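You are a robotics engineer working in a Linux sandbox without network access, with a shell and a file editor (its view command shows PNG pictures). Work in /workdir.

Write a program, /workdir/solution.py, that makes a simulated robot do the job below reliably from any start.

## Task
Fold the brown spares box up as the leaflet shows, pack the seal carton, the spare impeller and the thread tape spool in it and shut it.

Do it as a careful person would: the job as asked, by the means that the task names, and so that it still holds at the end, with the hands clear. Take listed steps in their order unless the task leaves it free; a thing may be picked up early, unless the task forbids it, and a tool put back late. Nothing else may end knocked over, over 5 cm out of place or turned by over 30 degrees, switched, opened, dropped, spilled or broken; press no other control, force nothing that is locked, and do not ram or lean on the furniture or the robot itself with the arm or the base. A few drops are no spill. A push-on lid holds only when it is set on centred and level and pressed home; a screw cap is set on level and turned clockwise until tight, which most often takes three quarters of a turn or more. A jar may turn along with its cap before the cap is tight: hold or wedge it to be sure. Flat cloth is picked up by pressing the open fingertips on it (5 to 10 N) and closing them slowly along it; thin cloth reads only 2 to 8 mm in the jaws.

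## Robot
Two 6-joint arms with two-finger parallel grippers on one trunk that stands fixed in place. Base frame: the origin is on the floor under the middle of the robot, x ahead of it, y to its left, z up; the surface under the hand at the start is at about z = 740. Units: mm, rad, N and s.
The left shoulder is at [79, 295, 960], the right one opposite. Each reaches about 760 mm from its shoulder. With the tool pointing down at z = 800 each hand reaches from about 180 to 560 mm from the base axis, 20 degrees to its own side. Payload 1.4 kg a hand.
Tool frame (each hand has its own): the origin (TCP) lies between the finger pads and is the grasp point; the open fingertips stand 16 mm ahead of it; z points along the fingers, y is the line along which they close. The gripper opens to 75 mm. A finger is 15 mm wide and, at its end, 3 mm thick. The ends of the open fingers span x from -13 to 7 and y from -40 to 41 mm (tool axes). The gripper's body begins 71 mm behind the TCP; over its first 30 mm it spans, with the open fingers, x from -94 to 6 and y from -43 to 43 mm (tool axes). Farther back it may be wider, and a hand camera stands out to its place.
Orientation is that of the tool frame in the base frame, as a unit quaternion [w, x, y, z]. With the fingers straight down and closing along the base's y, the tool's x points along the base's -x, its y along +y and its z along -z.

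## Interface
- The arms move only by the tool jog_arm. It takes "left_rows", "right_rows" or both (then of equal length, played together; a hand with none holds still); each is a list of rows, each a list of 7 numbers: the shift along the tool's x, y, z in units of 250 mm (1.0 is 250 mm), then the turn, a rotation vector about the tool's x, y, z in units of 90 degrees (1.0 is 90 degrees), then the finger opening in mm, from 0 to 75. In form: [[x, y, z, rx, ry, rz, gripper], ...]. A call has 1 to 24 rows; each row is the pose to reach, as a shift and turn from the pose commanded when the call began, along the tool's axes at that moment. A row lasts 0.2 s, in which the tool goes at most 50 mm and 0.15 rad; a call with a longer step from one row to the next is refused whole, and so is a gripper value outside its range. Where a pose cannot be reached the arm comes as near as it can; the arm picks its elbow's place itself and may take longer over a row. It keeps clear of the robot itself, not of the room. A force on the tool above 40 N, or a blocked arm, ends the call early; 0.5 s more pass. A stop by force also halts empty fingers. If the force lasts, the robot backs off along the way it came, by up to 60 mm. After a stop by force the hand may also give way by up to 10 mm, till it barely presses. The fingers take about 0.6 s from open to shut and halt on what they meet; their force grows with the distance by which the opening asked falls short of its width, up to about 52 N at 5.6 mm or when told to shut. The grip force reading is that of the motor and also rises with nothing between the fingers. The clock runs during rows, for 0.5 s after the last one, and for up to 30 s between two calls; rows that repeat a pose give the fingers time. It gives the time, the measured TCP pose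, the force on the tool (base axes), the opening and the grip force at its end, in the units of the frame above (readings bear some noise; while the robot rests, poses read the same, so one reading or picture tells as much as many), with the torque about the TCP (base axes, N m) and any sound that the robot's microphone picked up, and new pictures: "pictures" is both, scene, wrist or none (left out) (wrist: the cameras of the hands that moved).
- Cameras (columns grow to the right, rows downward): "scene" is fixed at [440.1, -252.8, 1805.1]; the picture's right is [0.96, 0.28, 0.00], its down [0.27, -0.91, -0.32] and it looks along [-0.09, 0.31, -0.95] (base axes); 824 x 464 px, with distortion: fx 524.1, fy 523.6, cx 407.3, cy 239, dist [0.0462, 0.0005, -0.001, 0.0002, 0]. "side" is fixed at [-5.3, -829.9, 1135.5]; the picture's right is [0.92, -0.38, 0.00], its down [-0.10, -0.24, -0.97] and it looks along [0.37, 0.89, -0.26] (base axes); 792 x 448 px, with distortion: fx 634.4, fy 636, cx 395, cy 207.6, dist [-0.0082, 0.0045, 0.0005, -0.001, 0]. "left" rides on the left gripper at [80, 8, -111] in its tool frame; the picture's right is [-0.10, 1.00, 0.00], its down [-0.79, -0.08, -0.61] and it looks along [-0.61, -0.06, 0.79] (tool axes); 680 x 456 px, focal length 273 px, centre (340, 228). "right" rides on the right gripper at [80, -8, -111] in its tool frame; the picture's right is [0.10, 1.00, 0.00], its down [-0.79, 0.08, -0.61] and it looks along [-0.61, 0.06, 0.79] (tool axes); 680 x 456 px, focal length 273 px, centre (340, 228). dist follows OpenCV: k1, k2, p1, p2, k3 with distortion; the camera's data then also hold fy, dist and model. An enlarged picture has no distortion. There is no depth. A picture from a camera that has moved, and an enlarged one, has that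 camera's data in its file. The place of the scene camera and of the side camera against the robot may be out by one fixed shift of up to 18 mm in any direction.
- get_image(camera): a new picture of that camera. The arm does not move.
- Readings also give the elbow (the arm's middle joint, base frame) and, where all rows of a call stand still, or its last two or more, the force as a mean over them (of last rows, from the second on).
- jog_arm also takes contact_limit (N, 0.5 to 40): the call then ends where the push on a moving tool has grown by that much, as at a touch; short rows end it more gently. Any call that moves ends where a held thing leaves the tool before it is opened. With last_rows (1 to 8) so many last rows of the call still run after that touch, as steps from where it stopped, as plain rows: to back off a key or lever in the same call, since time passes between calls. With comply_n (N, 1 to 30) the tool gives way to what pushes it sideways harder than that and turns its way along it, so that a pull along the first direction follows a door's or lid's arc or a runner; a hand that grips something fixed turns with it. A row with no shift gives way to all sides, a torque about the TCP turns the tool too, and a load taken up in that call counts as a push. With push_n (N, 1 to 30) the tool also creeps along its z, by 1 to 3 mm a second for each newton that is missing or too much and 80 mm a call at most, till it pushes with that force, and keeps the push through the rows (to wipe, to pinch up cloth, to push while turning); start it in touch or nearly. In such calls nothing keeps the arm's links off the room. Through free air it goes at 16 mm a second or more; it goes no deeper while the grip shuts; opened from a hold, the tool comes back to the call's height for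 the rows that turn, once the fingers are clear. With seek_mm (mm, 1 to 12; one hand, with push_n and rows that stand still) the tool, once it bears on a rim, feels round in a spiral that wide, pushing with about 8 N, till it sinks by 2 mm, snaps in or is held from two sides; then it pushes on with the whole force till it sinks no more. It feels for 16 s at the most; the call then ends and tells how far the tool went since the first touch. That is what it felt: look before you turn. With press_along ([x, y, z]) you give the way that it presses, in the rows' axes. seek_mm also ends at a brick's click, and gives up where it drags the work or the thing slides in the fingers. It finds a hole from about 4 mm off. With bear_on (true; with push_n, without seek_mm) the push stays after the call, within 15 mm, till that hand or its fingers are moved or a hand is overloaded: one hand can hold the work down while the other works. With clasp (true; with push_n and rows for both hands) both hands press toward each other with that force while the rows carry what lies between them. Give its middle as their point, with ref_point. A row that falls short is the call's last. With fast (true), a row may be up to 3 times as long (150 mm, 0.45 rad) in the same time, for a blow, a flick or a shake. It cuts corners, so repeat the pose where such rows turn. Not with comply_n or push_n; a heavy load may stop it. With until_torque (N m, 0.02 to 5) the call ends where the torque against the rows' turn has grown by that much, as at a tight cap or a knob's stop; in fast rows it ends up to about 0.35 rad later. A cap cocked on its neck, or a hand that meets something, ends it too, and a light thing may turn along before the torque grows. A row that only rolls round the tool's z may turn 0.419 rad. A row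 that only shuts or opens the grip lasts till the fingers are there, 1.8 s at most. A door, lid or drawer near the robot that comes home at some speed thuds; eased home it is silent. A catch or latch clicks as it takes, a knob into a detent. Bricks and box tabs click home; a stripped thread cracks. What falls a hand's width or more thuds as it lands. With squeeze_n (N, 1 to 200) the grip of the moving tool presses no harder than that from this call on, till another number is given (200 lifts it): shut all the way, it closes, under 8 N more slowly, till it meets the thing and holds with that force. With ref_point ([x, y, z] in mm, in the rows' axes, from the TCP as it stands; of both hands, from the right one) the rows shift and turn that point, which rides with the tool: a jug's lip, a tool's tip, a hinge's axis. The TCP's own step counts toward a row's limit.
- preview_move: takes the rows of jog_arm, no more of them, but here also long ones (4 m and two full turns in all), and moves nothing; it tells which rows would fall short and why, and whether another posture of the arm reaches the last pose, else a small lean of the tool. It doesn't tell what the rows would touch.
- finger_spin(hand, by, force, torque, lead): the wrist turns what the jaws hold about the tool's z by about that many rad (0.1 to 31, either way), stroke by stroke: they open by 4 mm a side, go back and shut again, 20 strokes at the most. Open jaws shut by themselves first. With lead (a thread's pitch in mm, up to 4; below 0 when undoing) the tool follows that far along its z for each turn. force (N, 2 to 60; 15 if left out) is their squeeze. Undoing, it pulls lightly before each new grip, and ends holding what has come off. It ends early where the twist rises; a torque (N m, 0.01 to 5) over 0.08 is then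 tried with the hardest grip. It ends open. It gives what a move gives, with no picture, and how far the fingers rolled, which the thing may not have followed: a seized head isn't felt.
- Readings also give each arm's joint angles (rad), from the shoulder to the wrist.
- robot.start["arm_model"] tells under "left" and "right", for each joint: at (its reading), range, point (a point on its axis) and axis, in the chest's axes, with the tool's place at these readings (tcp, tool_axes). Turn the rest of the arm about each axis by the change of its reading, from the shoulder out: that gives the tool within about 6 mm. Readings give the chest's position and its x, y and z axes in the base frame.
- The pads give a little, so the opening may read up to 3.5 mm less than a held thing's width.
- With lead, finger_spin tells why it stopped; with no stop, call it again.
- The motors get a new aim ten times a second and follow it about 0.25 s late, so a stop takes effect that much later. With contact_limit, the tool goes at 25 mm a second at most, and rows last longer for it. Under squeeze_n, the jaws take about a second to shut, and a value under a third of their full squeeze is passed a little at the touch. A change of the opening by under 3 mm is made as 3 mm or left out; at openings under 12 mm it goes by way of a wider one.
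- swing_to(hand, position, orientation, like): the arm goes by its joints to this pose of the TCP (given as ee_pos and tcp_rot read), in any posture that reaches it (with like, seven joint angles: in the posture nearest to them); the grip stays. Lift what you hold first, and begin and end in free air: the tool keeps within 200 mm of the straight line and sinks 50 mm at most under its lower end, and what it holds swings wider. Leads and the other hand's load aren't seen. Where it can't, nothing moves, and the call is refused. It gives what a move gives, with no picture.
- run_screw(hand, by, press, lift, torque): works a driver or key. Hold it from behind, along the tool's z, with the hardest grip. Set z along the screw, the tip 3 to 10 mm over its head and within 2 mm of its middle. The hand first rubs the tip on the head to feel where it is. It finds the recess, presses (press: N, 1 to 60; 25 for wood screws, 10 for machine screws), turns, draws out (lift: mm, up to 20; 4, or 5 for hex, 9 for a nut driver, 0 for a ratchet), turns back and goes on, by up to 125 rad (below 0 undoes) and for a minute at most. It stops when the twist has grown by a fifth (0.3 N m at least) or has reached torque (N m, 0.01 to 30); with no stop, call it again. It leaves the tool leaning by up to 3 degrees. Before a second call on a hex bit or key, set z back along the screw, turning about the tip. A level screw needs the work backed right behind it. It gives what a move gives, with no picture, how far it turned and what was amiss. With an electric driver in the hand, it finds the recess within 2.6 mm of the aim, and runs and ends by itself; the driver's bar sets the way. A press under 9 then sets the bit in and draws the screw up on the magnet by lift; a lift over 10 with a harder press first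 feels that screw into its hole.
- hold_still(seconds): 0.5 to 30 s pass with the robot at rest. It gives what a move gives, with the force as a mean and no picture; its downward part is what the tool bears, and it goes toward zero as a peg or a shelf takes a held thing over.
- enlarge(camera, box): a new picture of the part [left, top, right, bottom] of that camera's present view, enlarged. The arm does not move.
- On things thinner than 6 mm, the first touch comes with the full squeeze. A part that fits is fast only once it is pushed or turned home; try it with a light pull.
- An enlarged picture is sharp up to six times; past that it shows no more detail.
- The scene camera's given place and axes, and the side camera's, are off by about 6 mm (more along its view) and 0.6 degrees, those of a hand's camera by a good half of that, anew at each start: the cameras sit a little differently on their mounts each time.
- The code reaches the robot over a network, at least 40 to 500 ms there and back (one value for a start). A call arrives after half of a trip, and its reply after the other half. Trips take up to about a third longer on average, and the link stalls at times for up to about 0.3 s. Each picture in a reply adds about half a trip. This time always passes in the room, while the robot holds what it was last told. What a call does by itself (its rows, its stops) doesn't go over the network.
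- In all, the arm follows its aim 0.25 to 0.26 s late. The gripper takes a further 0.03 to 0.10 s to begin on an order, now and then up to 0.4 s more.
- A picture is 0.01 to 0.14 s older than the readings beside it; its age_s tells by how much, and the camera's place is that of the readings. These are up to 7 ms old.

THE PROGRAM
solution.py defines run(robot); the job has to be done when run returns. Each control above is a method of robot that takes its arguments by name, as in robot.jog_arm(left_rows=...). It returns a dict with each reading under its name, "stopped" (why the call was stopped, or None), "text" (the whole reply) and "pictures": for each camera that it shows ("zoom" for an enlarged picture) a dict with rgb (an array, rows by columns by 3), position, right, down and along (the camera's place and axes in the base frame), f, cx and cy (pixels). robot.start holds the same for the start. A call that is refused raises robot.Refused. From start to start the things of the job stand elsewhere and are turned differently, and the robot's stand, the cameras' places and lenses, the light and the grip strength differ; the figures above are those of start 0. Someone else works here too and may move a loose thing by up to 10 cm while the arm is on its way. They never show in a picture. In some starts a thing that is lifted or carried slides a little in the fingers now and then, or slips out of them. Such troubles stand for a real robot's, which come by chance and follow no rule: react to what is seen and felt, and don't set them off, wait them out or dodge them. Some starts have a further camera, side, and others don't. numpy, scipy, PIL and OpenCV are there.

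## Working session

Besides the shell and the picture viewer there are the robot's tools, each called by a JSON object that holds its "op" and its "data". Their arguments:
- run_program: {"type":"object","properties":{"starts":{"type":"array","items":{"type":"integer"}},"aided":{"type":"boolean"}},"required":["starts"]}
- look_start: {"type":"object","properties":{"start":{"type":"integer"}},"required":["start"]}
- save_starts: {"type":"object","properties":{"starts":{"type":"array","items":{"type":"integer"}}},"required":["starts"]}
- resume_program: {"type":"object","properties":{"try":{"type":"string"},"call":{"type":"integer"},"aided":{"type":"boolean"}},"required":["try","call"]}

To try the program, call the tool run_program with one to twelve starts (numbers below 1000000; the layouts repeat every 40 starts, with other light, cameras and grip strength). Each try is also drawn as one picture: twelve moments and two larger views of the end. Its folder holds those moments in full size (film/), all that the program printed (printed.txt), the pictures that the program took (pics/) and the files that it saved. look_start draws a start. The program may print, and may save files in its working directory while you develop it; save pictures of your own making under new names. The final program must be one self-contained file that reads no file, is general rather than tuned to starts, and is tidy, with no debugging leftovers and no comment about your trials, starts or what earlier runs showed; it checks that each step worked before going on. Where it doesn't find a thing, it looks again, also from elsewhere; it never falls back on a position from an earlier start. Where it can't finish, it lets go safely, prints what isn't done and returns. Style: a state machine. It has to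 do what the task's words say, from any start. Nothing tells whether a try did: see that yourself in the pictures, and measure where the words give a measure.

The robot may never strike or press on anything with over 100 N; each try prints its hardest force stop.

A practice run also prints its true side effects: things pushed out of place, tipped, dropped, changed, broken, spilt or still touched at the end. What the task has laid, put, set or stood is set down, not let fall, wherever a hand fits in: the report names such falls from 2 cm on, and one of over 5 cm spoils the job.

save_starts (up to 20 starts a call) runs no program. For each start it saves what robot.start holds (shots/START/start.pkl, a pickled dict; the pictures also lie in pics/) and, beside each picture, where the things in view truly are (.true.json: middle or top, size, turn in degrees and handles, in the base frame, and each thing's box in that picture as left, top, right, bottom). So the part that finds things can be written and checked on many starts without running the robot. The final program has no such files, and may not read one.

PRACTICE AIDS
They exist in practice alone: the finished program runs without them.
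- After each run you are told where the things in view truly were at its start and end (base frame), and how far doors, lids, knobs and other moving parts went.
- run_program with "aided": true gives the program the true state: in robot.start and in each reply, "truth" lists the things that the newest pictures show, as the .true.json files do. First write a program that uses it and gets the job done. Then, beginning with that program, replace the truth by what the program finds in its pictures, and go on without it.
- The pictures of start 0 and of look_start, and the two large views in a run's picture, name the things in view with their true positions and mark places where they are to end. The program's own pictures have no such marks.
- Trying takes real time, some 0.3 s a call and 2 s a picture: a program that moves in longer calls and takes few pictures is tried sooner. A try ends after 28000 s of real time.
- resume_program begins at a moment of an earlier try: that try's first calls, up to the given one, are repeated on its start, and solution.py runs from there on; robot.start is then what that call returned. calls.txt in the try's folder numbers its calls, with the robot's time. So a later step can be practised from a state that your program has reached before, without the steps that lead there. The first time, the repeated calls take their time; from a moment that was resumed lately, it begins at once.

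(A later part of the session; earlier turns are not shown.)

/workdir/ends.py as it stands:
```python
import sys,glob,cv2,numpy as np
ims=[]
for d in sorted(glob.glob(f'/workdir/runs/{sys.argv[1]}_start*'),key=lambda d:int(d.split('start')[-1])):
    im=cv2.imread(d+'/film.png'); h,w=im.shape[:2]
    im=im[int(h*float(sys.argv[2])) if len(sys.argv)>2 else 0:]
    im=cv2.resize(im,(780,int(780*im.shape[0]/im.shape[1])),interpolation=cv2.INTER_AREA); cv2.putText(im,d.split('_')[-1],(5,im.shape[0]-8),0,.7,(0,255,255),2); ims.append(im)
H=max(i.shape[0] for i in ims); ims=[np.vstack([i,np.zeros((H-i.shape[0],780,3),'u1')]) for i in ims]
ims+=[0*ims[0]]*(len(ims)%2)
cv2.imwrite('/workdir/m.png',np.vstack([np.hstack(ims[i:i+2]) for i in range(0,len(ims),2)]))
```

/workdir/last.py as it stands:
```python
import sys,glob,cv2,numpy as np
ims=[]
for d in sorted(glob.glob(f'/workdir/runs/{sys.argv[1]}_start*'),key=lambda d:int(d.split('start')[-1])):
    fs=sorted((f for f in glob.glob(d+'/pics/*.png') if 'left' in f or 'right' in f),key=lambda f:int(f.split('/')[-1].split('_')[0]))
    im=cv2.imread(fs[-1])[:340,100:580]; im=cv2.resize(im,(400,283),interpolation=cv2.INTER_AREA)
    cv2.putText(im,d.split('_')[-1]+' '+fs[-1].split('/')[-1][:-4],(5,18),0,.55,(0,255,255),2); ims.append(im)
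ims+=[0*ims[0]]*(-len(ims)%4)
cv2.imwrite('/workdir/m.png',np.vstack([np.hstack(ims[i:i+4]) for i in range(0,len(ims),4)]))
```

View /workdir/m.png

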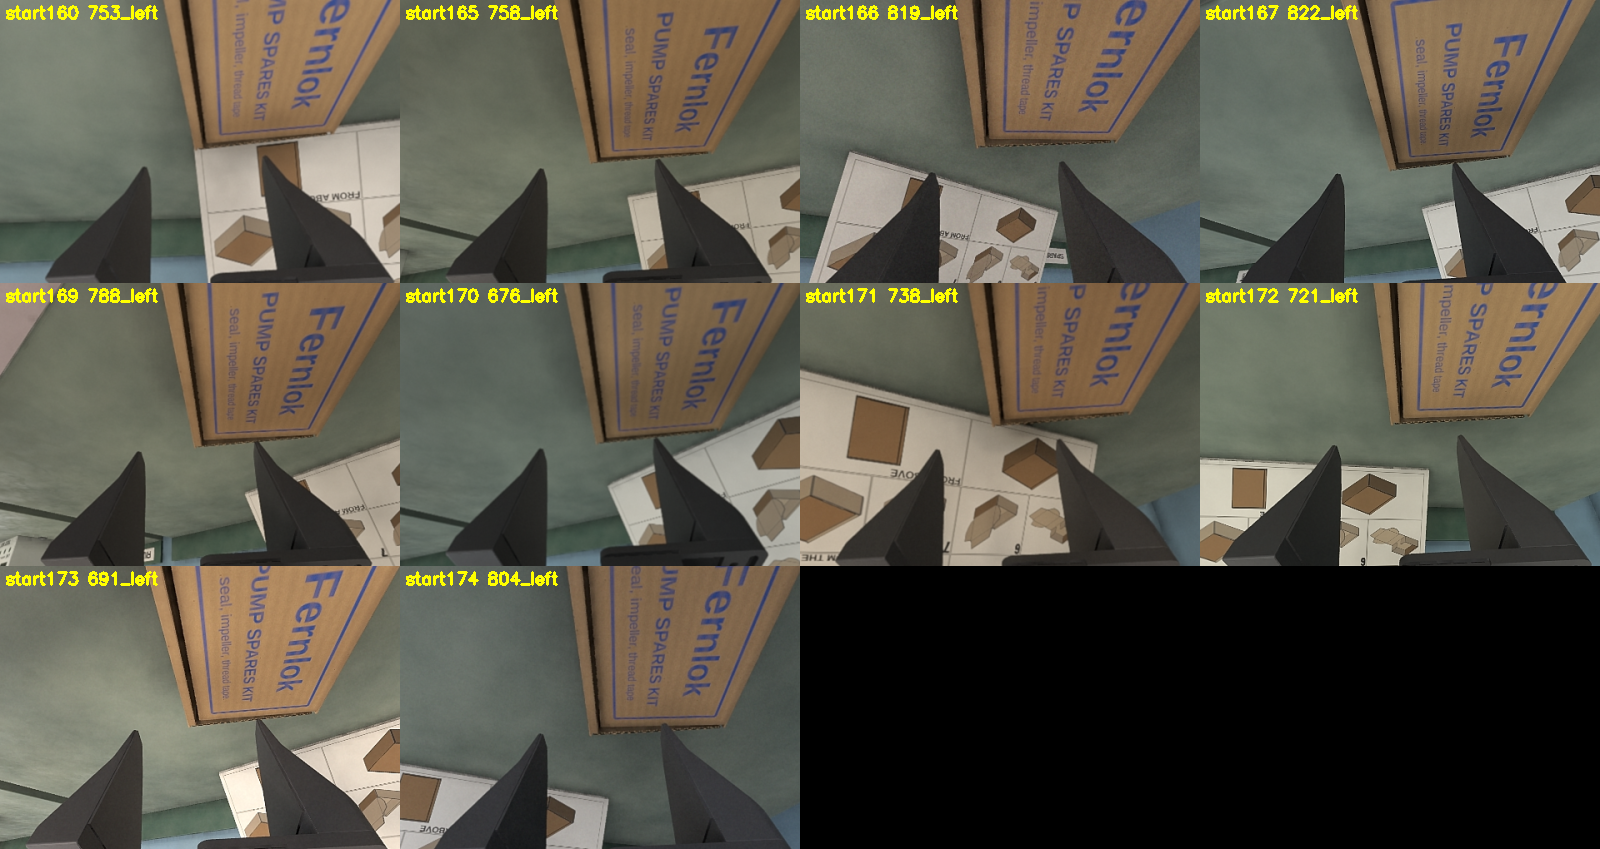

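```bash
cd /workdir; cmp solution.py cand_103.py && echo same
```

```text
same
```

{"op": "run_program", "data": {"starts": [176,181,182,184,186,187,189,190,191,193], "aided": false}}

```text
start 176: the program ran to its end; ended at 2082 s after 877 calls; force stops 2, the hardest at 40 N; side effects: none; picture: runs/104_start176/film.png
truly, at the start (base frame, mm): brown spares box middle [467.0, 158.0, 741.0], turned -9.0 degrees; seal carton middle [424.0, -114.0, 752.0], turned -102.0 degrees; brown spares box inside top [467.0, 159.0, 743.0], turned -9.0 degrees; spare impeller middle [623.0, -53.0, 751.0], turned -101.0 degrees; thread tape spool middle [578.0, -142.0, 749.0], turned 11.0 degrees; brown spares box left side middle [355.0, 176.0, 741.0], turned to -0.0 degrees (shut 90.0, open 0.0); brown spares box left back ear middle [370.0, 267.0, 741.0], turned to 0.0 degrees (shut 90.0, open 0.0); brown spares box left front ear middle [340.0, 85.0, 741.0], turned to -0.0 degrees (shut 90.0, open 0.0); brown spares box back wall middle [482.0, 251.0, 741.0], turned to -0.0 degrees (shut 90.0, open 0.0); brown spares box front wall middle [452.0, 65.0, 741.0], turned to -0.0 degrees (shut 90.0, open 0.0); brown spares box inner wall middle [442.0, 4.0, 741.0], turned to -0.0 degrees (shut 90.0, open 0.0); brown spares box left lid wing middle [396.0, 358.0, 741.0], turned to 0.0 degrees (shut 90.0, open 0.0); brown spares box wall top middle [447.0, 34.0, 741.0], turned to -0.0 degrees (shut 90.0, open 0.0); brown spares box lid middle [497.0, 338.0, 741.0], turned to -0.0 degrees (shut 90.0, open 0.0); brown spares box right side middle [580.0, 139.0, 741.0], turned to -0.0 degrees (shut 90.0, open 0.0); brown spares box right back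 ear middle [595.0, 230.0, 741.0], turned to 0.0 degrees (shut 90.0, open 0.0)
truly, at the end (base frame, mm): brown spares box middle [414.0, 174.0, 741.0], turned 16.0 degrees; seal carton middle [365.0, 150.0, 755.0], turned -74.0 degrees; brown spares box inside top [413.0, 176.0, 743.0], turned 16.0 degrees; spare impeller middle [407.0, 192.0, 754.0], turned 34.0 degrees; thread tape spool middle [461.0, 176.0, 752.0], turned 28.0 degrees; brown spares box left back ear middle [341.0, 220.0, 769.0], turned to 89.5 degrees (shut 90.0, open 0.0); brown spares box back wall middle [395.0, 240.0, 769.0], turned to 87.8 degrees (shut 90.0, open 0.0); brown spares box right back ear middle [452.0, 251.0, 769.0], turned to 89.5 degrees (shut 90.0, open 0.0); brown spares box lid middle [412.0, 181.0, 794.0], turned to 94.3 degrees (shut 90.0, open 0.0); brown spares box left lid wing middle [333.0, 157.0, 774.0], turned to 88.9 degrees (shut 90.0, open 0.0); brown spares box left side middle [330.0, 151.0, 769.0], turned to 89.7 degrees (shut 90.0, open 0.0); brown spares box right lid wing middle [492.0, 201.0, 774.0], turned to 88.3 degrees (shut 90.0, open 0.0); brown spares box right side middle [497.0, 198.0, 769.0], turned to 89.7 degrees (shut 90.0, open 0.0); brown spares box wall top middle [431.0, 113.0, 797.0], turned to 80.1 degrees (shut 90.0, open 0.0); brown spares box left front ear middle [375.0, 98.0, 769.0], turned to 89.6 degrees (shut 90.0, open 0.0); brown spares box lid flap middle [428.0, 121.0, 769.0], turned to 85.5 degrees (shut 90.0, open 0.0)
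truly, parts that move: brown spares box left side turns from 90 (shut) to 0 (open) degrees: -0 at the start, -0 to 146.3 on the way, 89.7 at the end; brown spares box left back ear turns from 90 (shut) to 0 (open) degrees: 0 at the start, -23.4 to 147.1 on the way, 89.5 at the end; brown spares box left front ear turns from 90 (shut) to 0 (open) degrees: -0 at the start, -23.1 to 148.1 on the way, 89.6 at the end; brown spares box back wall turns from 90 (shut) to 0 (open) degrees: -0 at the start, -1.6 to 90.4 on the way, 87.8 at the end; brown spares box front wall turns from 90 (shut) to 0 (open) degrees: -0 at the start, -2.1 to 90.4 on the way, 89.6 at the end; brown spares box inner wall turns from 90 (shut) to 0 (open) degrees: -0 at the start, -0 to 109.7 on the way, 99.1 at the end; brown spares box left lid wing turns from 90 (shut) to 0 (open) degrees: 0 at the start, 0 to 149.1 on the way, 88.9 at the end; brown spares box wall top turns from 90 (shut) to 0 (open) degrees: -0 at the start, -1.1 to 96.7 on the way, 80.1 at the end
While standing the sides up: a move was stopped: stopped in row 1 (left hand): the force on the tool passed its limit at 40 N (the readings are from after the stop); the commanded pose is now the measured one.
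While standing the sides up: a move was stopped: stopped in row 1 (left hand): the force on the tool passed its limit at 40 N (the readings are from after the stop); the commanded pose is now the measured one.
The box is folded, packed and shut.

start 181: the program ran to its end; ended at 1715 s after 725 calls; force stops 0; side effects: none; picture: runs/104_start181/film.png
truly, at the start (base frame, mm): brown spares box middle [356.0, 90.0, 741.0], turned -17.0 degrees; seal carton middle [531.0, -127.0, 752.0], turned 56.0 degrees; brown spares box inside top [357.0, 91.0, 743.0], turned -17.0 degrees; spare impeller middle [320.0, -154.0, 751.0], turned -41.0 degrees; thread tape spool middle [411.0, -160.0, 749.0], turned -79.0 degrees; brown spares box left side middle [247.0, 122.0, 741.0], turned to -0.0 degrees (shut 90.0, open 0.0); brown spares box back wall middle [383.0, 180.0, 741.0], turned to -0.0 degrees (shut 90.0, open 0.0); brown spares box left back ear middle [274.0, 211.0, 741.0], turned to 0.0 degrees (shut 90.0, open 0.0); brown spares box front wall middle [329.0, -1.0, 741.0], turned to -0.0 degrees (shut 90.0, open 0.0); brown spares box left front ear middle [221.0, 33.0, 741.0], turned to -0.0 degrees (shut 90.0, open 0.0); brown spares box wall top middle [321.0, -30.0, 741.0], turned to -0.0 degrees (shut 90.0, open 0.0); brown spares box right side middle [466.0, 57.0, 741.0], turned to -0.0 degrees (shut 90.0, open 0.0); brown spares box lid middle [409.0, 265.0, 741.0], turned to -0.0 degrees (shut 90.0, open 0.0); brown spares box inner wall middle [312.0, -60.0, 741.0], turned to -0.0 degrees (shut 90.0, open 0.0); brown spares box right back ear middle [492.0, 146.0, 741.0], turned to 0.0 degrees (shut 90.0, open 0.0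); brown spares box left lid wing middle [312.0, 297.0, 741.0], turned to 0.0 degrees (shut 90.0, open 0.0)
truly, at the end (base frame, mm): brown spares box middle [386.0, 219.0, 741.0], turned 28.0 degrees; seal carton middle [344.0, 182.0, 755.0], turned 120.0 degrees; brown spares box inside top [385.0, 220.0, 743.0], turned 28.0 degrees; spare impeller middle [372.0, 242.0, 754.0], turned 63.0 degrees; thread tape spool middle [428.0, 229.0, 752.0], turned 9.0 degrees; brown spares box back wall middle [354.0, 278.0, 769.0], turned to 88.6 degrees (shut 90.0, open 0.0); brown spares box left back ear middle [305.0, 248.0, 769.0], turned to 89.5 degrees (shut 90.0, open 0.0); brown spares box right back ear middle [406.0, 302.0, 769.0], turned to 89.5 degrees (shut 90.0, open 0.0); brown spares box lid middle [383.0, 224.0, 793.0], turned to 94.4 degrees (shut 90.0, open 0.0); brown spares box left lid wing middle [311.0, 184.0, 773.0], turned to 88.1 degrees (shut 90.0, open 0.0); brown spares box right lid wing middle [456.0, 262.0, 773.0], turned to 88.2 degrees (shut 90.0, open 0.0); brown spares box left side middle [309.0, 178.0, 769.0], turned to 89.7 degrees (shut 90.0, open 0.0); brown spares box right side middle [462.0, 260.0, 769.0], turned to 89.7 degrees (shut 90.0, open 0.0); brown spares box wall top middle [416.0, 163.0, 797.0], turned to 79.7 degrees (shut 90.0, open 0.0); brown spares box lid flap middle [412.0, 170.0, 767.0], turned to 85.5 degrees (shut 90.0, open 0.0); brown spares box inner wall middle [414.0, 166.0, 771.0], turned to 99.5 degrees (shut 90.0, open 0.0)
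truly, parts that move: brown spares box left side turns from 90 (shut) to 0 (open) degrees: -0 at the start, -0 to 143.2 on the way, 89.7 at the end; brown spares box back wall turns from 90 (shut) to 0 (open) degrees: -0 at the start, -1.3 to 90.4 on the way, 88.6 at the end; brown spares box left back ear turns from 90 (shut) to 0 (open) degrees: 0 at the start, -14.5 to 148 on the way, 89.5 at the end; brown spares box front wall turns from 90 (shut) to 0 (open) degrees: -0 at the start, -1.5 to 90.4 on the way, 89.6 at the end; brown spares box left front ear turns from 90 (shut) to 0 (open) degrees: -0 at the start, -14.3 to 147.3 on the way, 89.6 at the end; brown spares box wall top turns from 90 (shut) to 0 (open) degrees: -0 at the start, -1.3 to 97.1 on the way, 79.7 at the end; brown spares box right side turns from 90 (shut) to 0 (open) degrees: -0 at the start, -0 to 149.4 on the way, 89.7 at the end; brown spares box lid turns from 90 (shut) to 0 (open) degrees: -0 at the start, -0.6 to 94.4 on the way, 94.4 at the end
While standing the sides up: the box does not look as expected.
The box is folded, packed and shut.

start 182: the program ran to its end; ended at 1934 s after 740 calls; force stops 0; side effects: none; picture: runs/104_start182/film.png
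truly, at the start (base frame, mm): brown spares box middle [375.0, 21.0, 741.0], turned 53.0 degrees; seal carton middle [209.0, -237.0, 752.0], turned 107.0 degrees; brown spares box inside top [373.0, 22.0, 743.0], turned 53.0 degrees; spare impeller middle [352.0, -373.0, 751.0], turned -49.0 degrees; thread tape spool middle [541.0, -218.0, 749.0], turned 7.0 degrees; brown spares box left back ear middle [232.0, -16.0, 741.0], turned to 0.0 degrees (shut 90.0, open 0.0); brown spares box back wall middle [299.0, 77.0, 741.0], turned to -0.0 degrees (shut 90.0, open 0.0); brown spares box left side middle [306.0, -71.0, 741.0], turned to -0.0 degrees (shut 90.0, open 0.0); brown spares box left lid wing middle [164.0, 50.0, 741.0], turned to 0.0 degrees (shut 90.0, open 0.0); brown spares box left front ear middle [381.0, -126.0, 741.0], turned to -0.0 degrees (shut 90.0, open 0.0); brown spares box lid middle [228.0, 130.0, 741.0], turned to -0.0 degrees (shut 90.0, open 0.0); brown spares box front wall middle [450.0, -36.0, 741.0], turned to -0.0 degrees (shut 90.0, open 0.0); brown spares box right back ear middle [368.0, 167.0, 741.0], turned to 0.0 degrees (shut 90.0, open 0.0); brown spares box right side middle [443.0, 112.0, 741.0], turned to -0.0 degrees (shut 90.0, open 0.0); brown spares box wall top middle [475.0, -54.0, 741.0], turned to -0.0 degrees (shut 90.0, open 0.0); brown spares box right lid wing middle [286.0, 214.0, 741.0], turned to 0.0 degrees (shut 90.0, open 0.0)
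truly, at the end (base frame, mm): brown spares box middle [443.0, 194.0, 741.0], turned 12.0 degrees; seal carton middle [393.0, 170.0, 755.0], turned -78.0 degrees; brown spares box inside top [443.0, 196.0, 743.0], turned 12.0 degrees; spare impeller middle [435.0, 210.0, 754.0], turned 69.0 degrees; thread tape spool middle [493.0, 192.0, 752.0], turned 113.0 degrees; brown spares box left back ear middle [373.0, 244.0, 769.0], turned to 89.5 degrees (shut 90.0, open 0.0); brown spares box back wall middle [429.0, 260.0, 769.0], turned to 87.8 degrees (shut 90.0, open 0.0); brown spares box left lid wing middle [362.0, 181.0, 774.0], turned to 89.2 degrees (shut 90.0, open 0.0); brown spares box right back ear middle [485.0, 268.0, 769.0], turned to 89.5 degrees (shut 90.0, open 0.0); brown spares box lid middle [442.0, 201.0, 794.0], turned to 94.2 degrees (shut 90.0, open 0.0); brown spares box left side middle [358.0, 175.0, 769.0], turned to 89.7 degrees (shut 90.0, open 0.0); brown spares box right lid wing middle [522.0, 216.0, 774.0], turned to 89.5 degrees (shut 90.0, open 0.0); brown spares box right side middle [528.0, 213.0, 769.0], turned to 89.7 degrees (shut 90.0, open 0.0); brown spares box wall top middle [457.0, 132.0, 797.0], turned to 81.7 degrees (shut 90.0, open 0.0); brown spares box left front ear middle [401.0, 120.0, 769.0], turned to 89.6 degrees (shut 90.0, open 0.0); brown spares box lid flap middle [455.0, 140.0, 769.0], turned to 85.6 degrees (shut 90.0, open 0.0)
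truly, parts that move: brown spares box left back ear turns from 90 (shut) to 0 (open) degrees: 0 at the start, -25.3 to 148 on the way, 89.5 at the end; brown spares box back wall turns from 90 (shut) to 0 (open) degrees: -0 at the start, -2.2 to 90.4 on the way, 87.8 at the end; brown spares box left side turns from 90 (shut) to 0 (open) degrees: -0 at the start, -0 to 147 on the way, 89.7 at the end; brown spares box left lid wing turns from 90 (shut) to 0 (open) degrees: 0 at the start, 0 to 149.8 on the way, 89.2 at the end; brown spares box left front ear turns from 90 (shut) to 0 (open) degrees: -0 at the start, -25 to 147.5 on the way, 89.6 at the end; brown spares box lid turns from 90 (shut) to 0 (open) degrees: -0 at the start, -1.4 to 94.2 on the way, 94.2 at the end; brown spares box front wall turns from 90 (shut) to 0 (open) degrees: -0 at the start, -0.8 to 90.5 on the way, 89.5 at the end; brown spares box right back ear turns from 90 (shut) to 0 (open) degrees: 0 at the start, -26.3 to 147.7 on the way, 89.5 at the end
While packing the parts: something keeps the hand from coming down into the box.
The box is folded, packed and shut.

start 184: the program ran to its end; ended at 1810 s after 715 calls; force stops 0; side effects: none; picture: runs/104_start184/film.png
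truly, at the start (base frame, mm): brown spares box middle [374.0, 235.0, 741.0], turned -156.0 degrees; seal carton middle [261.0, 5.0, 752.0], turned 48.0 degrees; brown spares box inside top [374.0, 233.0, 743.0], turned -156.0 degrees; spare impeller middle [258.0, -147.0, 751.0], turned -9.0 degrees; thread tape spool middle [493.0, -110.0, 749.0], turned 67.0 degrees; brown spares box back wall middle [411.0, 148.0, 741.0], turned to -0.0 degrees (shut 90.0, open 0.0); brown spares box right side middle [269.0, 189.0, 741.0], turned to -0.0 degrees (shut 90.0, open 0.0); brown spares box front wall middle [336.0, 321.0, 741.0], turned to -0.0 degrees (shut 90.0, open 0.0); brown spares box right lid wing middle [354.0, 23.0, 741.0], turned to 0.0 degrees (shut 90.0, open 0.0); brown spares box right back ear middle [306.0, 104.0, 741.0], turned to 0.0 degrees (shut 90.0, open 0.0); brown spares box left side middle [478.0, 280.0, 741.0], turned to -0.0 degrees (shut 90.0, open 0.0); brown spares box wall top middle [324.0, 349.0, 741.0], turned to -0.0 degrees (shut 90.0, open 0.0); brown spares box left back ear middle [515.0, 195.0, 741.0], turned to 0.0 degrees (shut 90.0, open 0.0); brown spares box right front ear middle [232.0, 274.0, 741.0], turned to -0.0 degrees (shut 90.0, open 0.0); brown spares box lid middle [447.0, 67.0, 741.0], turned to -0.0 degrees (shut 90.0, open 0.0); brown spares box left front ear middle [441.0, 365.0, 741.0], turned to -0.0 degrees (shut 90.0, open 0.0)
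truly, at the end (base frame, mm): brown spares box middle [351.0, 65.0, 741.0], turned -3.0 degrees; seal carton middle [296.0, 58.0, 755.0], turned 86.0 degrees; brown spares box inside top [351.0, 67.0, 743.0], turned -3.0 degrees; spare impeller middle [350.0, 98.0, 754.0], turned -150.0 degrees; thread tape spool middle [395.0, 50.0, 752.0], turned 138.0 degrees; brown spares box left back ear middle [297.0, 132.0, 769.0], turned to 89.5 degrees (shut 90.0, open 0.0); brown spares box back wall middle [354.0, 133.0, 769.0], turned to 87.8 degrees (shut 90.0, open 0.0); brown spares box right back ear middle [411.0, 126.0, 769.0], turned to 89.5 degrees (shut 90.0, open 0.0); brown spares box left lid wing middle [269.0, 75.0, 775.0], turned to 89.7 degrees (shut 90.0, open 0.0); brown spares box left side middle [264.0, 70.0, 769.0], turned to 89.6 degrees (shut 90.0, open 0.0); brown spares box lid middle [351.0, 73.0, 795.0], turned to 93.6 degrees (shut 90.0, open 0.0)
truly, parts that move: brown spares box back wall turns from 90 (shut) to 0 (open) degrees: -0 at the start, -2.3 to 90.4 on the way, 87.8 at the end; brown spares box right side turns from 90 (shut) to 0 (open) degrees: -0 at the start, -0 to 146.1 on the way, 89.6 at the end; brown spares box front wall turns from 90 (shut) to 0 (open) degrees: -0 at the start, -1.8 to 90.5 on the way, 89.6 at the end; brown spares box right lid wing turns from 90 (shut) to 0 (open) degrees: 0 at the start, 0 to 147.5 on the way, 88.2 at the end; brown spares box right back ear turns from 90 (shut) to 0 (open) degrees: 0 at the start, -22.9 to 148.1 on the way, 89.5 at the end; brown spares box left side turns from 90 (shut) to 0 (open) degrees: -0 at the start, -0 to 148.5 on the way, 89.6 at the end; brown spares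 box wall top turns from 90 (shut) to 0 (open) degrees: -0 at the start, -0.9 to 97.4 on the way, 80.6 at the end; brown spares box left back ear turns from 90 (shut) to 0 (open) degrees: 0 at the start, -28.7 to 147.9 on the way, 89.5 at the end
The box is folded, packed and shut.

start 186: the program ran to its end; ended at 1614 s after 685 calls; force stops 0; side effects: none; picture: runs/104_start186/film.png
truly, at the start (base frame, mm): brown spares box middle [429.0, 34.0, 741.0], turned 32.0 degrees; seal carton middle [426.0, -248.0, 752.0], turned -145.0 degrees; brown spares box inside top [428.0, 35.0, 743.0], turned 32.0 degrees; spare impeller middle [584.0, -271.0, 751.0], turned -156.0 degrees; thread tape spool middle [306.0, -141.0, 749.0], turned 119.0 degrees; brown spares box left back ear middle [283.0, 52.0, 741.0], turned to 0.0 degrees (shut 90.0, open 0.0); brown spares box back wall middle [379.0, 114.0, 741.0], turned to -0.0 degrees (shut 90.0, open 0.0); brown spares box left lid wing middle [244.0, 138.0, 741.0], turned to 0.0 degrees (shut 90.0, open 0.0); brown spares box lid middle [332.0, 189.0, 741.0], turned to -0.0 degrees (shut 90.0, open 0.0); brown spares box left side middle [332.0, -27.0, 741.0], turned to -0.0 degrees (shut 90.0, open 0.0); brown spares box left front ear middle [381.0, -105.0, 741.0], turned to -0.0 degrees (shut 90.0, open 0.0); brown spares box lid flap middle [288.0, 261.0, 741.0], turned to -0.0 degrees (shut 90.0, open 0.0); brown spares box right back ear middle [477.0, 172.0, 741.0], turned to 0.0 degrees (shut 90.0, open 0.0); brown spares box right lid wing middle [418.0, 246.0, 741.0], turned to 0.0 degrees (shut 90.0, open 0.0); brown spares box right side middle [526.0, 94.0, 741.0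], turned to -0.0 degrees (shut 90.0, open 0.0); brown spares box front wall middle [478.0, -47.0, 741.0], turned to -0.0 degrees (shut 90.0, open 0.0)
truly, at the end (base frame, mm): brown spares box middle [461.0, 202.0, 741.0], turned 14.0 degrees; seal carton middle [411.0, 178.0, 755.0], turned -76.0 degrees; brown spares box inside top [461.0, 204.0, 743.0], turned 14.0 degrees; spare impeller middle [453.0, 221.0, 754.0], turned -53.0 degrees; thread tape spool middle [505.0, 202.0, 752.0], turned -108.0 degrees; brown spares box left back ear middle [390.0, 249.0, 769.0], turned to 89.5 degrees (shut 90.0, open 0.0); brown spares box back wall middle [444.0, 268.0, 769.0], turned to 87.8 degrees (shut 90.0, open 0.0); brown spares box left lid wing middle [380.0, 186.0, 774.0], turned to 88.2 degrees (shut 90.0, open 0.0); brown spares box left side middle [377.0, 181.0, 769.0], turned to 89.7 degrees (shut 90.0, open 0.0); brown spares box right back ear middle [501.0, 278.0, 769.0], turned to 89.5 degrees (shut 90.0, open 0.0); brown spares box lid middle [459.0, 209.0, 794.0], turned to 94.2 degrees (shut 90.0, open 0.0); brown spares box right lid wing middle [539.0, 227.0, 774.0], turned to 89.9 degrees (shut 90.0, open 0.0); brown spares box left front ear middle [421.0, 126.0, 769.0], turned to 89.6 degrees (shut 90.0, open 0.0); brown spares box wall top middle [477.0, 140.0, 797.0], turned to 81.5 degrees (shut 90.0, open 0.0); brown spares box right side middle [545.0, 223.0, 769.0], turned to 89.7 degrees (shut 90.0, open 0.0); brown spares box lid flap middle [475.0, 149.0, 769.0], turned to 85.7 degrees (shut 90.0, open 0.0)
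truly, parts that move: brown spares box left back ear turns from 90 (shut) to 0 (open) degrees: 0 at the start, -23.7 to 147.7 on the way, 89.5 at the end; brown spares box back wall turns from 90 (shut) to 0 (open) degrees: -0 at the start, -1.9 to 90.4 on the way, 87.8 at the end; brown spares box left lid wing turns from 90 (shut) to 0 (open) degrees: 0 at the start, 0 to 149.1 on the way, 88.2 at the end; brown spares box lid turns from 90 (shut) to 0 (open) degrees: -0 at the start, -1.2 to 94.2 on the way, 94.2 at the end; brown spares box left side turns from 90 (shut) to 0 (open) degrees: -0 at the start, -0 to 146.4 on the way, 89.7 at the end; brown spares box left front ear turns from 90 (shut) to 0 (open) degrees: -0 at the start, -23.5 to 148.1 on the way, 89.6 at the end; brown spares box lid flap turns from 90 (shut) to 0 (open) degrees: -0 at the start, -0 to 122.8 on the way, 85.7 at the end; brown spares box right back ear turns from 90 (shut) to 0 (open) degrees: 0 at the start, -27.8 to 147.3 on the way, 89.5 at the end
The box is folded, packed and shut.

start 187: the program ran to its end; ended at 1861 s after 677 calls; force stops 0; side effects: none; picture: runs/104_start187/film.png
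truly, at the start (base frame, mm): brown spares box middle [356.0, 301.0, 741.0], turned -19.0 degrees; seal carton middle [328.0, -12.0, 752.0], turned 31.0 degrees; brown spares box inside top [357.0, 302.0, 743.0], turned -19.0 degrees; spare impeller middle [425.0, -43.0, 751.0], turned -162.0 degrees; thread tape spool middle [535.0, 109.0, 749.0], turned 55.0 degrees; brown spares box front wall middle [325.0, 212.0, 741.0], turned to -0.0 degrees (shut 90.0, open 0.0); brown spares box wall top middle [315.0, 182.0, 741.0], turned to -0.0 degrees (shut 90.0, open 0.0); brown spares box left front ear middle [218.0, 251.0, 741.0], turned to -0.0 degrees (shut 90.0, open 0.0); brown spares box left side middle [248.0, 338.0, 741.0], turned to -0.0 degrees (shut 90.0, open 0.0); brown spares box inner wall middle [305.0, 154.0, 741.0], turned to -0.0 degrees (shut 90.0, open 0.0); brown spares box right front ear middle [434.0, 176.0, 741.0], turned to -0.0 degrees (shut 90.0, open 0.0); brown spares box back wall middle [387.0, 390.0, 741.0], turned to -0.0 degrees (shut 90.0, open 0.0); brown spares box right side middle [464.0, 263.0, 741.0], turned to -0.0 degrees (shut 90.0, open 0.0); brown spares box left back ear middle [279.0, 425.0, 741.0], turned to 0.0 degrees (shut 90.0, open 0.0); brown spares box right back ear middle [494.0, 351.0, 741.0], turned to 0.0 degrees (shut 90.0, open 0.0); brown spares box lid middle [416.0, 474.0, 741.0], turned to -0.0 degrees (shut 90.0, open 0.0)
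truly, at the end (base frame, mm): brown spares box middle [419.0, 296.0, 741.0], turned 27.0 degrees; seal carton middle [378.0, 262.0, 755.0], turned 117.0 degrees; brown spares box inside top [418.0, 297.0, 743.0], turned 27.0 degrees; spare impeller middle [403.0, 318.0, 754.0], turned -106.0 degrees; thread tape spool middle [462.0, 306.0, 752.0], turned 65.0 degrees; brown spares box left back ear middle [339.0, 327.0, 769.0], turned to 89.5 degrees (shut 90.0, open 0.0); brown spares box back wall middle [389.0, 356.0, 769.0], turned to 88.7 degrees (shut 90.0, open 0.0); brown spares box lid middle [416.0, 301.0, 793.0], turned to 94.3 degrees (shut 90.0, open 0.0); brown spares box left lid wing middle [344.0, 263.0, 773.0], turned to 89.9 degrees (shut 90.0, open 0.0); brown spares box right back ear middle [442.0, 378.0, 769.0], turned to 89.5 degrees (shut 90.0, open 0.0); brown spares box left side middle [342.0, 257.0, 769.0], turned to 89.7 degrees (shut 90.0, open 0.0); brown spares box right lid wing middle [491.0, 337.0, 773.0], turned to 88.1 degrees (shut 90.0, open 0.0); brown spares box wall top middle [448.0, 239.0, 797.0], turned to 80.9 degrees (shut 90.0, open 0.0); brown spares box right side middle [496.0, 335.0, 769.0], turned to 89.7 degrees (shut 90.0, open 0.0); brown spares box left front ear middle [397.0, 213.0, 769.0], turned to 89.6 degrees (shut 90.0, open 0.0); brown spares box lid flap middle [444.0, 246.0, 767.0], turned to 85.6 degrees (shut 90.0, open 0.0)
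truly, parts that move: brown spares box front wall turns from 90 (shut) to 0 (open) degrees: -0 at the start, -1 to 90.4 on the way, 89.6 at the end; brown spares box wall top turns from 90 (shut) to 0 (open) degrees: -0 at the start, -1.5 to 97.7 on the way, 80.9 at the end; brown spares box left front ear turns from 90 (shut) to 0 (open) degrees: -0 at the start, -22.4 to 147.4 on the way, 89.6 at the end; brown spares box left side turns from 90 (shut) to 0 (open) degrees: -0 at the start, -0 to 146 on the way, 89.7 at the end; brown spares box inner wall turns from 90 (shut) to 0 (open) degrees: -0 at the start, -0 to 101.6 on the way, 98.3 at the end; brown spares box right front ear turns from 90 (shut) to 0 (open) degrees: -0 at the start, -29.6 to 147.8 on the way, 89.6 at the end; brown spares box back wall turns from 90 (shut) to 0 (open) degrees: -0 at the start, -1 to 90.4 on the way, 88.7 at the end; brown spares box right side turns from 90 (shut) to 0 (open) degrees: -0 at the start, -0 to 148.8 on the way, 89.7 at the end
The box is folded, packed and shut.

start 189: the program ran to its end; ended at 1885 s after 767 calls; force stops 0; side effects: none; picture: runs/104_start189/film.png
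truly, at the start (base frame, mm): brown spares box middle [522.0, 209.0, 741.0], turned -172.0 degrees; seal carton middle [505.0, -199.0, 752.0], turned -45.0 degrees; brown spares box inside top [522.0, 207.0, 743.0], turned -172.0 degrees; spare impeller middle [391.0, -98.0, 751.0], turned -19.0 degrees; thread tape spool middle [367.0, 20.0, 749.0], turned -147.0 degrees; brown spares box right side middle [409.0, 192.0, 741.0], turned to -0.0 degrees (shut 90.0, open 0.0); brown spares box right front ear middle [395.0, 284.0, 741.0], turned to -0.0 degrees (shut 90.0, open 0.0); brown spares box right back ear middle [422.0, 101.0, 741.0], turned to 0.0 degrees (shut 90.0, open 0.0); brown spares box right lid wing middle [447.0, 10.0, 741.0], turned to 0.0 degrees (shut 90.0, open 0.0); brown spares box front wall middle [508.0, 302.0, 741.0], turned to -0.0 degrees (shut 90.0, open 0.0); brown spares box back wall middle [535.0, 115.0, 741.0], turned to -0.0 degrees (shut 90.0, open 0.0); brown spares box wall top middle [504.0, 333.0, 741.0], turned to -0.0 degrees (shut 90.0, open 0.0); brown spares box inner wall middle [499.0, 363.0, 741.0], turned to -0.0 degrees (shut 90.0, open 0.0); brown spares box lid flap middle [560.0, -56.0, 741.0], turned to -0.0 degrees (shut 90.0, open 0.0); brown spares box lid middle [548.0, 27.0, 741.0], turned to -0.0 degrees (shut 90.0, open 0.0); brown spares box left side middle [635.0, 225.0, 741.0], turned to -0.0 degrees (shut 90.0, open 0.0)
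truly, at the end (base frame, mm): brown spares box middle [390.0, 10.0, 741.0], turned -11.0 degrees; seal carton middle [339.0, 11.0, 755.0], turned -103.0 degrees; brown spares box inside top [390.0, 12.0, 743.0], turned -11.0 degrees; spare impeller middle [392.0, 35.0, 754.0], turned 132.0 degrees; thread tape spool middle [430.0, -10.0, 752.0], turned -83.0 degrees; brown spares box left back ear middle [346.0, 84.0, 769.0], turned to 89.5 degrees (shut 90.0, open 0.0); brown spares box back wall middle [403.0, 76.0, 769.0], turned to 87.8 degrees (shut 90.0, open 0.0)
truly, parts that move: brown spares box right side turns from 90 (shut) to 0 (open) degrees: -0 at the start, -0 to 145.9 on the way, 89.7 at the end; brown spares box right front ear turns from 90 (shut) to 0 (open) degrees: -0 at the start, -22.1 to 147.3 on the way, 89.6 at the end; brown spares box right back ear turns from 90 (shut) to 0 (open) degrees: 0 at the start, -22.3 to 148.1 on the way, 89.5 at the end; brown spares box right lid wing turns from 90 (shut) to 0 (open) degrees: 0 at the start, 0 to 148.1 on the way, 88.2 at the end; brown spares box front wall turns from 90 (shut) to 0 (open) degrees: -0 at the start, -0.5 to 90.5 on the way, 89.6 at the end; brown spares box back wall turns from 90 (shut) to 0 (open) degrees: -0 at the start, -1.2 to 90.4 on the way, 87.8 at the end; brown spares box wall top turns from 90 (shut) to 0 (open) degrees: -0 at the start, -1.1 to 97.5 on the way, 80.2 at the end; brown spares box inner wall turns from 90 (shut) to 0 (open) degrees: -0 at the start, -0.3 to 109.6 on the way, 98.9 at the end
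The box is folded, packed and shut.

start 190: the program ran to its end; ended at 2098 s after 834 calls; force stops 0; side effects: none; picture: runs/104_start190/film.png
truly, at the start (base frame, mm): brown spares box middle [515.0, 197.0, 741.0], turned -156.0 degrees; seal carton middle [398.0, -28.0, 752.0], turned 117.0 degrees; brown spares box inside top [516.0, 196.0, 743.0], turned -156.0 degrees; spare impeller middle [440.0, -151.0, 751.0], turned -142.0 degrees; thread tape spool middle [747.0, -69.0, 749.0], turned 166.0 degrees; brown spares box right front ear middle [374.0, 236.0, 741.0], turned to -0.0 degrees (shut 90.0, open 0.0); brown spares box right side middle [411.0, 151.0, 741.0], turned to -0.0 degrees (shut 90.0, open 0.0); brown spares box right lid wing middle [497.0, -14.0, 741.0], turned to 0.0 degrees (shut 90.0, open 0.0); brown spares box right back ear middle [449.0, 67.0, 741.0], turned to 0.0 degrees (shut 90.0, open 0.0); brown spares box front wall middle [477.0, 284.0, 741.0], turned to -0.0 degrees (shut 90.0, open 0.0); brown spares box wall top middle [465.0, 312.0, 741.0], turned to -0.0 degrees (shut 90.0, open 0.0); brown spares box inner wall middle [452.0, 340.0, 741.0], turned to -0.0 degrees (shut 90.0, open 0.0); brown spares box back wall middle [554.0, 111.0, 741.0], turned to -0.0 degrees (shut 90.0, open 0.0); brown spares box lid middle [590.0, 30.0, 741.0], turned to -0.0 degrees (shut 90.0, open 0.0); brown spares box lid flap middle [624.0, -47.0, 741.0], turned to -0.0 degrees (shut 90.0, open 0.0); brown spares box left front ear middle [582.0, 328.0, 741.0], turned to -0.0 degrees (shut 90.0, open 0.0)
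truly, at the end (base frame, mm): brown spares box middle [439.0, 42.0, 741.0], turned -31.0 degrees; seal carton middle [387.0, 61.0, 755.0], turned -122.0 degrees; brown spares box inside top [440.0, 44.0, 743.0], turned -31.0 degrees; spare impeller middle [447.0, 68.0, 754.0], turned -53.0 degrees; thread tape spool middle [465.0, 9.0, 752.0], turned -171.0 degrees; brown spares box left back ear middle [423.0, 126.0, 769.0], turned to 89.5 degrees (shut 90.0, open 0.0); brown spares box left lid wing middle [371.0, 89.0, 774.0], turned to 88.6 degrees (shut 90.0, open 0.0); brown spares box left side middle [365.0, 87.0, 769.0], turned to 89.7 degrees (shut 90.0, open 0.0)
truly, parts that move: brown spares box right front ear turns from 90 (shut) to 0 (open) degrees: -0 at the start, -22 to 147.6 on the way, 89.6 at the end; brown spares box right side turns from 90 (shut) to 0 (open) degrees: -0 at the start, -0 to 145.9 on the way, 88.9 at the end; brown spares box right lid wing turns from 90 (shut) to 0 (open) degrees: 0 at the start, 0 to 149.4 on the way, 89 at the end; brown spares box right back ear turns from 90 (shut) to 0 (open) degrees: 0 at the start, -22.2 to 147.6 on the way, 87.8 at the end; brown spares box front wall turns from 90 (shut) to 0 (open) degrees: -0 at the start, -0.7 to 90.4 on the way, 89.6 at the end; brown spares box wall top turns from 90 (shut) to 0 (open) degrees: -0 at the start, -1.3 to 97.5 on the way, 79.1 at the end; brown spares box inner wall turns from 90 (shut) to 0 (open) degrees: -0 at the start, -0.4 to 110 on the way, 100 at the end; brown spares box back wall turns from 90 (shut) to 0 (open) degrees: -0 at the start, -1 to 90.4 on the way, 87.8 at the end
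While packing the parts: the thread tape spool is not where it was.
The box is folded, packed and shut.

start 191: the program ran to its end; ended at 2031 s after 773 calls; force stops 0; side effects: none; picture: runs/104_start191/film.png
truly, at the start (base frame, mm): brown spares box middle [516.0, 100.0, 741.0], turned 34.0 degrees; seal carton middle [406.0, -158.0, 752.0], turned -45.0 degrees; brown spares box inside top [515.0, 102.0, 743.0], turned 34.0 degrees; spare impeller middle [485.0, -219.0, 751.0], turned -169.0 degrees; thread tape spool middle [742.0, -187.0, 749.0], turned 93.0 degrees; brown spares box left front ear middle [472.0, -40.0, 741.0], turned to -0.0 degrees (shut 90.0, open 0.0); brown spares box left back ear middle [370.0, 114.0, 741.0], turned to 0.0 degrees (shut 90.0, open 0.0); brown spares box left lid wing middle [327.0, 199.0, 741.0], turned to 0.0 degrees (shut 90.0, open 0.0); brown spares box left side middle [421.0, 37.0, 741.0], turned to -0.0 degrees (shut 90.0, open 0.0); brown spares box back wall middle [464.0, 179.0, 741.0], turned to -0.0 degrees (shut 90.0, open 0.0); brown spares box lid middle [414.0, 253.0, 741.0], turned to -0.0 degrees (shut 90.0, open 0.0); brown spares box inner wall middle [602.0, -29.0, 741.0], turned to -0.0 degrees (shut 90.0, open 0.0); brown spares box wall top middle [585.0, -4.0, 741.0], turned to -0.0 degrees (shut 90.0, open 0.0); brown spares box front wall middle [568.0, 22.0, 741.0], turned to -0.0 degrees (shut 90.0, open 0.0); brown spares box lid flap middle [368.0, 323.0, 741.0], turned to 0.0 degrees (shut 90.0, open 0.0); brown spares box right lid wing middle [498.0, 312.0, 741.0], turned to 0.0 degrees (shut 90.0, open 0.0)
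truly, at the end (base frame, mm): brown spares box middle [452.0, 229.0, 741.0], turned 5.0 degrees; seal carton middle [401.0, 215.0, 755.0], turned -84.0 degrees; spare impeller middle [450.0, 248.0, 754.0], turned -28.0 degrees; thread tape spool middle [497.0, 221.0, 752.0], turned -172.0 degrees; brown spares box left back ear middle [389.0, 287.0, 769.0], turned to 89.5 degrees (shut 90.0, open 0.0); brown spares box back wall middle [446.0, 296.0, 769.0], turned to 87.8 degrees (shut 90.0, open 0.0); brown spares box left lid wing middle [369.0, 227.0, 774.0], turned to 88.4 degrees (shut 90.0, open 0.0); brown spares box left side middle [365.0, 221.0, 769.0], turned to 89.7 degrees (shut 90.0, open 0.0); brown spares box lid middle [451.0, 236.0, 794.0], turned to 94.3 degrees (shut 90.0, open 0.0); brown spares box left front ear middle [400.0, 161.0, 769.0], turned to 89.6 degrees (shut 90.0, open 0.0); brown spares box wall top middle [457.0, 166.0, 797.0], turned to 80.7 degrees (shut 90.0, open 0.0); brown spares box lid flap middle [456.0, 174.0, 769.0], turned to 85.6 degrees (shut 90.0, open 0.0); brown spares box right lid wing middle [534.0, 241.0, 774.0], turned to 88.3 degrees (shut 90.0, open 0.0); brown spares box inner wall middle [457.0, 169.0, 770.0], turned to 98.5 degrees (shut 90.0, open 0.0); brown spares box front wall middle [457.0, 162.0, 769.0], turned to 89.6 degrees (shut 90.0, open 0.0); brown spares box right side middle [538.0, 236.0, 769.0], turned to 89.7 degrees (shut 90.0, open 0.0)
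truly, parts that move: brown spares box left front ear turns from 90 (shut) to 0 (open) degrees: -0 at the start, -21.9 to 148.3 on the way, 89.6 at the end; brown spares box left back ear turns from 90 (shut) to 0 (open) degrees: 0 at the start, -22.1 to 147.7 on the way, 89.5 at the end; brown spares box left lid wing turns from 90 (shut) to 0 (open) degrees: 0 at the start, 0 to 148.2 on the way, 88.4 at the end; brown spares box left side turns from 90 (shut) to 0 (open) degrees: -0 at the start, -0 to 145.8 on the way, 89.7 at the end; brown spares box back wall turns from 90 (shut) to 0 (open) degrees: -0 at the start, -1 to 90.4 on the way, 87.8 at the end; brown spares box lid turns from 90 (shut) to 0 (open) degrees: -0 at the start, -0.4 to 94.3 on the way, 94.3 at the end; brown spares box inner wall turns from 90 (shut) to 0 (open) degrees: -0 at the start, -0.5 to 103.2 on the way, 98.5 at the end; brown spares box wall top turns from 90 (shut) to 0 (open) degrees: -0 at the start, -3.5 to 97 on the way, 80.7 at the end
The box is folded, packed and shut.

start 193: the program ran to its end; ended at 1590 s after 669 calls; force stops 0; side effects: none; picture: runs/104_start193/film.png
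truly, at the start (base frame, mm): brown spares box middle [479.0, 44.0, 741.0], turned 12.0 degrees; seal carton middle [344.0, -324.0, 752.0], turned -89.0 degrees; brown spares box inside top [478.0, 45.0, 743.0], turned 12.0 degrees; spare impeller middle [305.0, -170.0, 751.0], turned -68.0 degrees; thread tape spool middle [520.0, -201.0, 749.0], turned 76.0 degrees; brown spares box left back ear middle [348.0, 110.0, 741.0], turned to 0.0 degrees (shut 90.0, open 0.0); brown spares box left side middle [367.0, 19.0, 741.0], turned to -0.0 degrees (shut 90.0, open 0.0); brown spares box left lid wing middle [339.0, 204.0, 741.0], turned to 0.0 degrees (shut 90.0, open 0.0); brown spares box left front ear middle [387.0, -71.0, 741.0], turned to -0.0 degrees (shut 90.0, open 0.0); brown spares box back wall middle [459.0, 136.0, 741.0], turned to -0.0 degrees (shut 90.0, open 0.0); brown spares box inner wall middle [512.0, -108.0, 741.0], turned to -0.0 degrees (shut 90.0, open 0.0); brown spares box wall top middle [505.0, -79.0, 741.0], turned to -0.0 degrees (shut 90.0, open 0.0); brown spares box lid middle [440.0, 223.0, 741.0], turned to -0.0 degrees (shut 90.0, open 0.0); brown spares box front wall middle [499.0, -48.0, 741.0], turned to -0.0 degrees (shut 90.0, open 0.0); brown spares box lid flap middle [422.0, 305.0, 741.0], turned to -0.0 degrees (shut 90.0, open 0.0); brown spares box right back ear middle [570.0, 158.0, 741.0], turned to 0.0 degrees (shut 90.0, open 0.0)
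truly, at the end (base frame, mm): brown spares box middle [376.0, 53.0, 741.0], turned -11.0 degrees; seal carton middle [326.0, 52.0, 755.0], turned -101.0 degrees; brown spares box inside top [377.0, 55.0, 743.0], turned -11.0 degrees; spare impeller middle [377.0, 81.0, 754.0], turned 142.0 degrees; thread tape spool middle [419.0, 33.0, 752.0], turned 157.0 degrees; brown spares box left back ear middle [332.0, 127.0, 769.0], turned to 89.5 degrees (shut 90.0, open 0.0); brown spares box back wall middle [389.0, 120.0, 769.0], turned to 87.8 degrees (shut 90.0, open 0.0); brown spares box left lid wing middle [296.0, 74.0, 773.0], turned to 89.1 degrees (shut 90.0, open 0.0); brown spares box left side middle [291.0, 70.0, 769.0], turned to 89.7 degrees (shut 90.0, open 0.0); brown spares box right back ear middle [444.0, 105.0, 769.0], turned to 89.5 degrees (shut 90.0, open 0.0); brown spares box lid middle [378.0, 60.0, 794.0], turned to 94.5 degrees (shut 90.0, open 0.0)
truly, parts that move: brown spares box left back ear turns from 90 (shut) to 0 (open) degrees: 0 at the start, -23 to 148 on the way, 89.5 at the end; brown spares box left side turns from 90 (shut) to 0 (open) degrees: -0 at the start, -0 to 146.2 on the way, 89.7 at the end; brown spares box left lid wing turns from 90 (shut) to 0 (open) degrees: 0 at the start, 0 to 150.2 on the way, 89.1 at the end; brown spares box left front ear turns from 90 (shut) to 0 (open) degrees: -0 at the start, -22.8 to 148.1 on the way, 89.6 at the end; brown spares box back wall turns from 90 (shut) to 0 (open) degrees: -0 at the start, -1.4 to 90.4 on the way, 87.8 at the end; brown spares box inner wall turns from 90 (shut) to 0 (open) degrees: -0 at the start, -0 to 99.5 on the way, 97.6 at the end; brown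 spares box wall top turns from 90 (shut) to 0 (open) degrees: -0 at the start, -1.7 to 97.6 on the way, 81.6 at the end; brown spares box lid turns from 90 (shut) to 0 (open) degrees: -0 at the start, -2 to 94.5 on the way, 94.5 at the end
The box is folded, packed and shut.
```

```bash
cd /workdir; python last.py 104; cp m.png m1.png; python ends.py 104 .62
```

```text
(no output)
```

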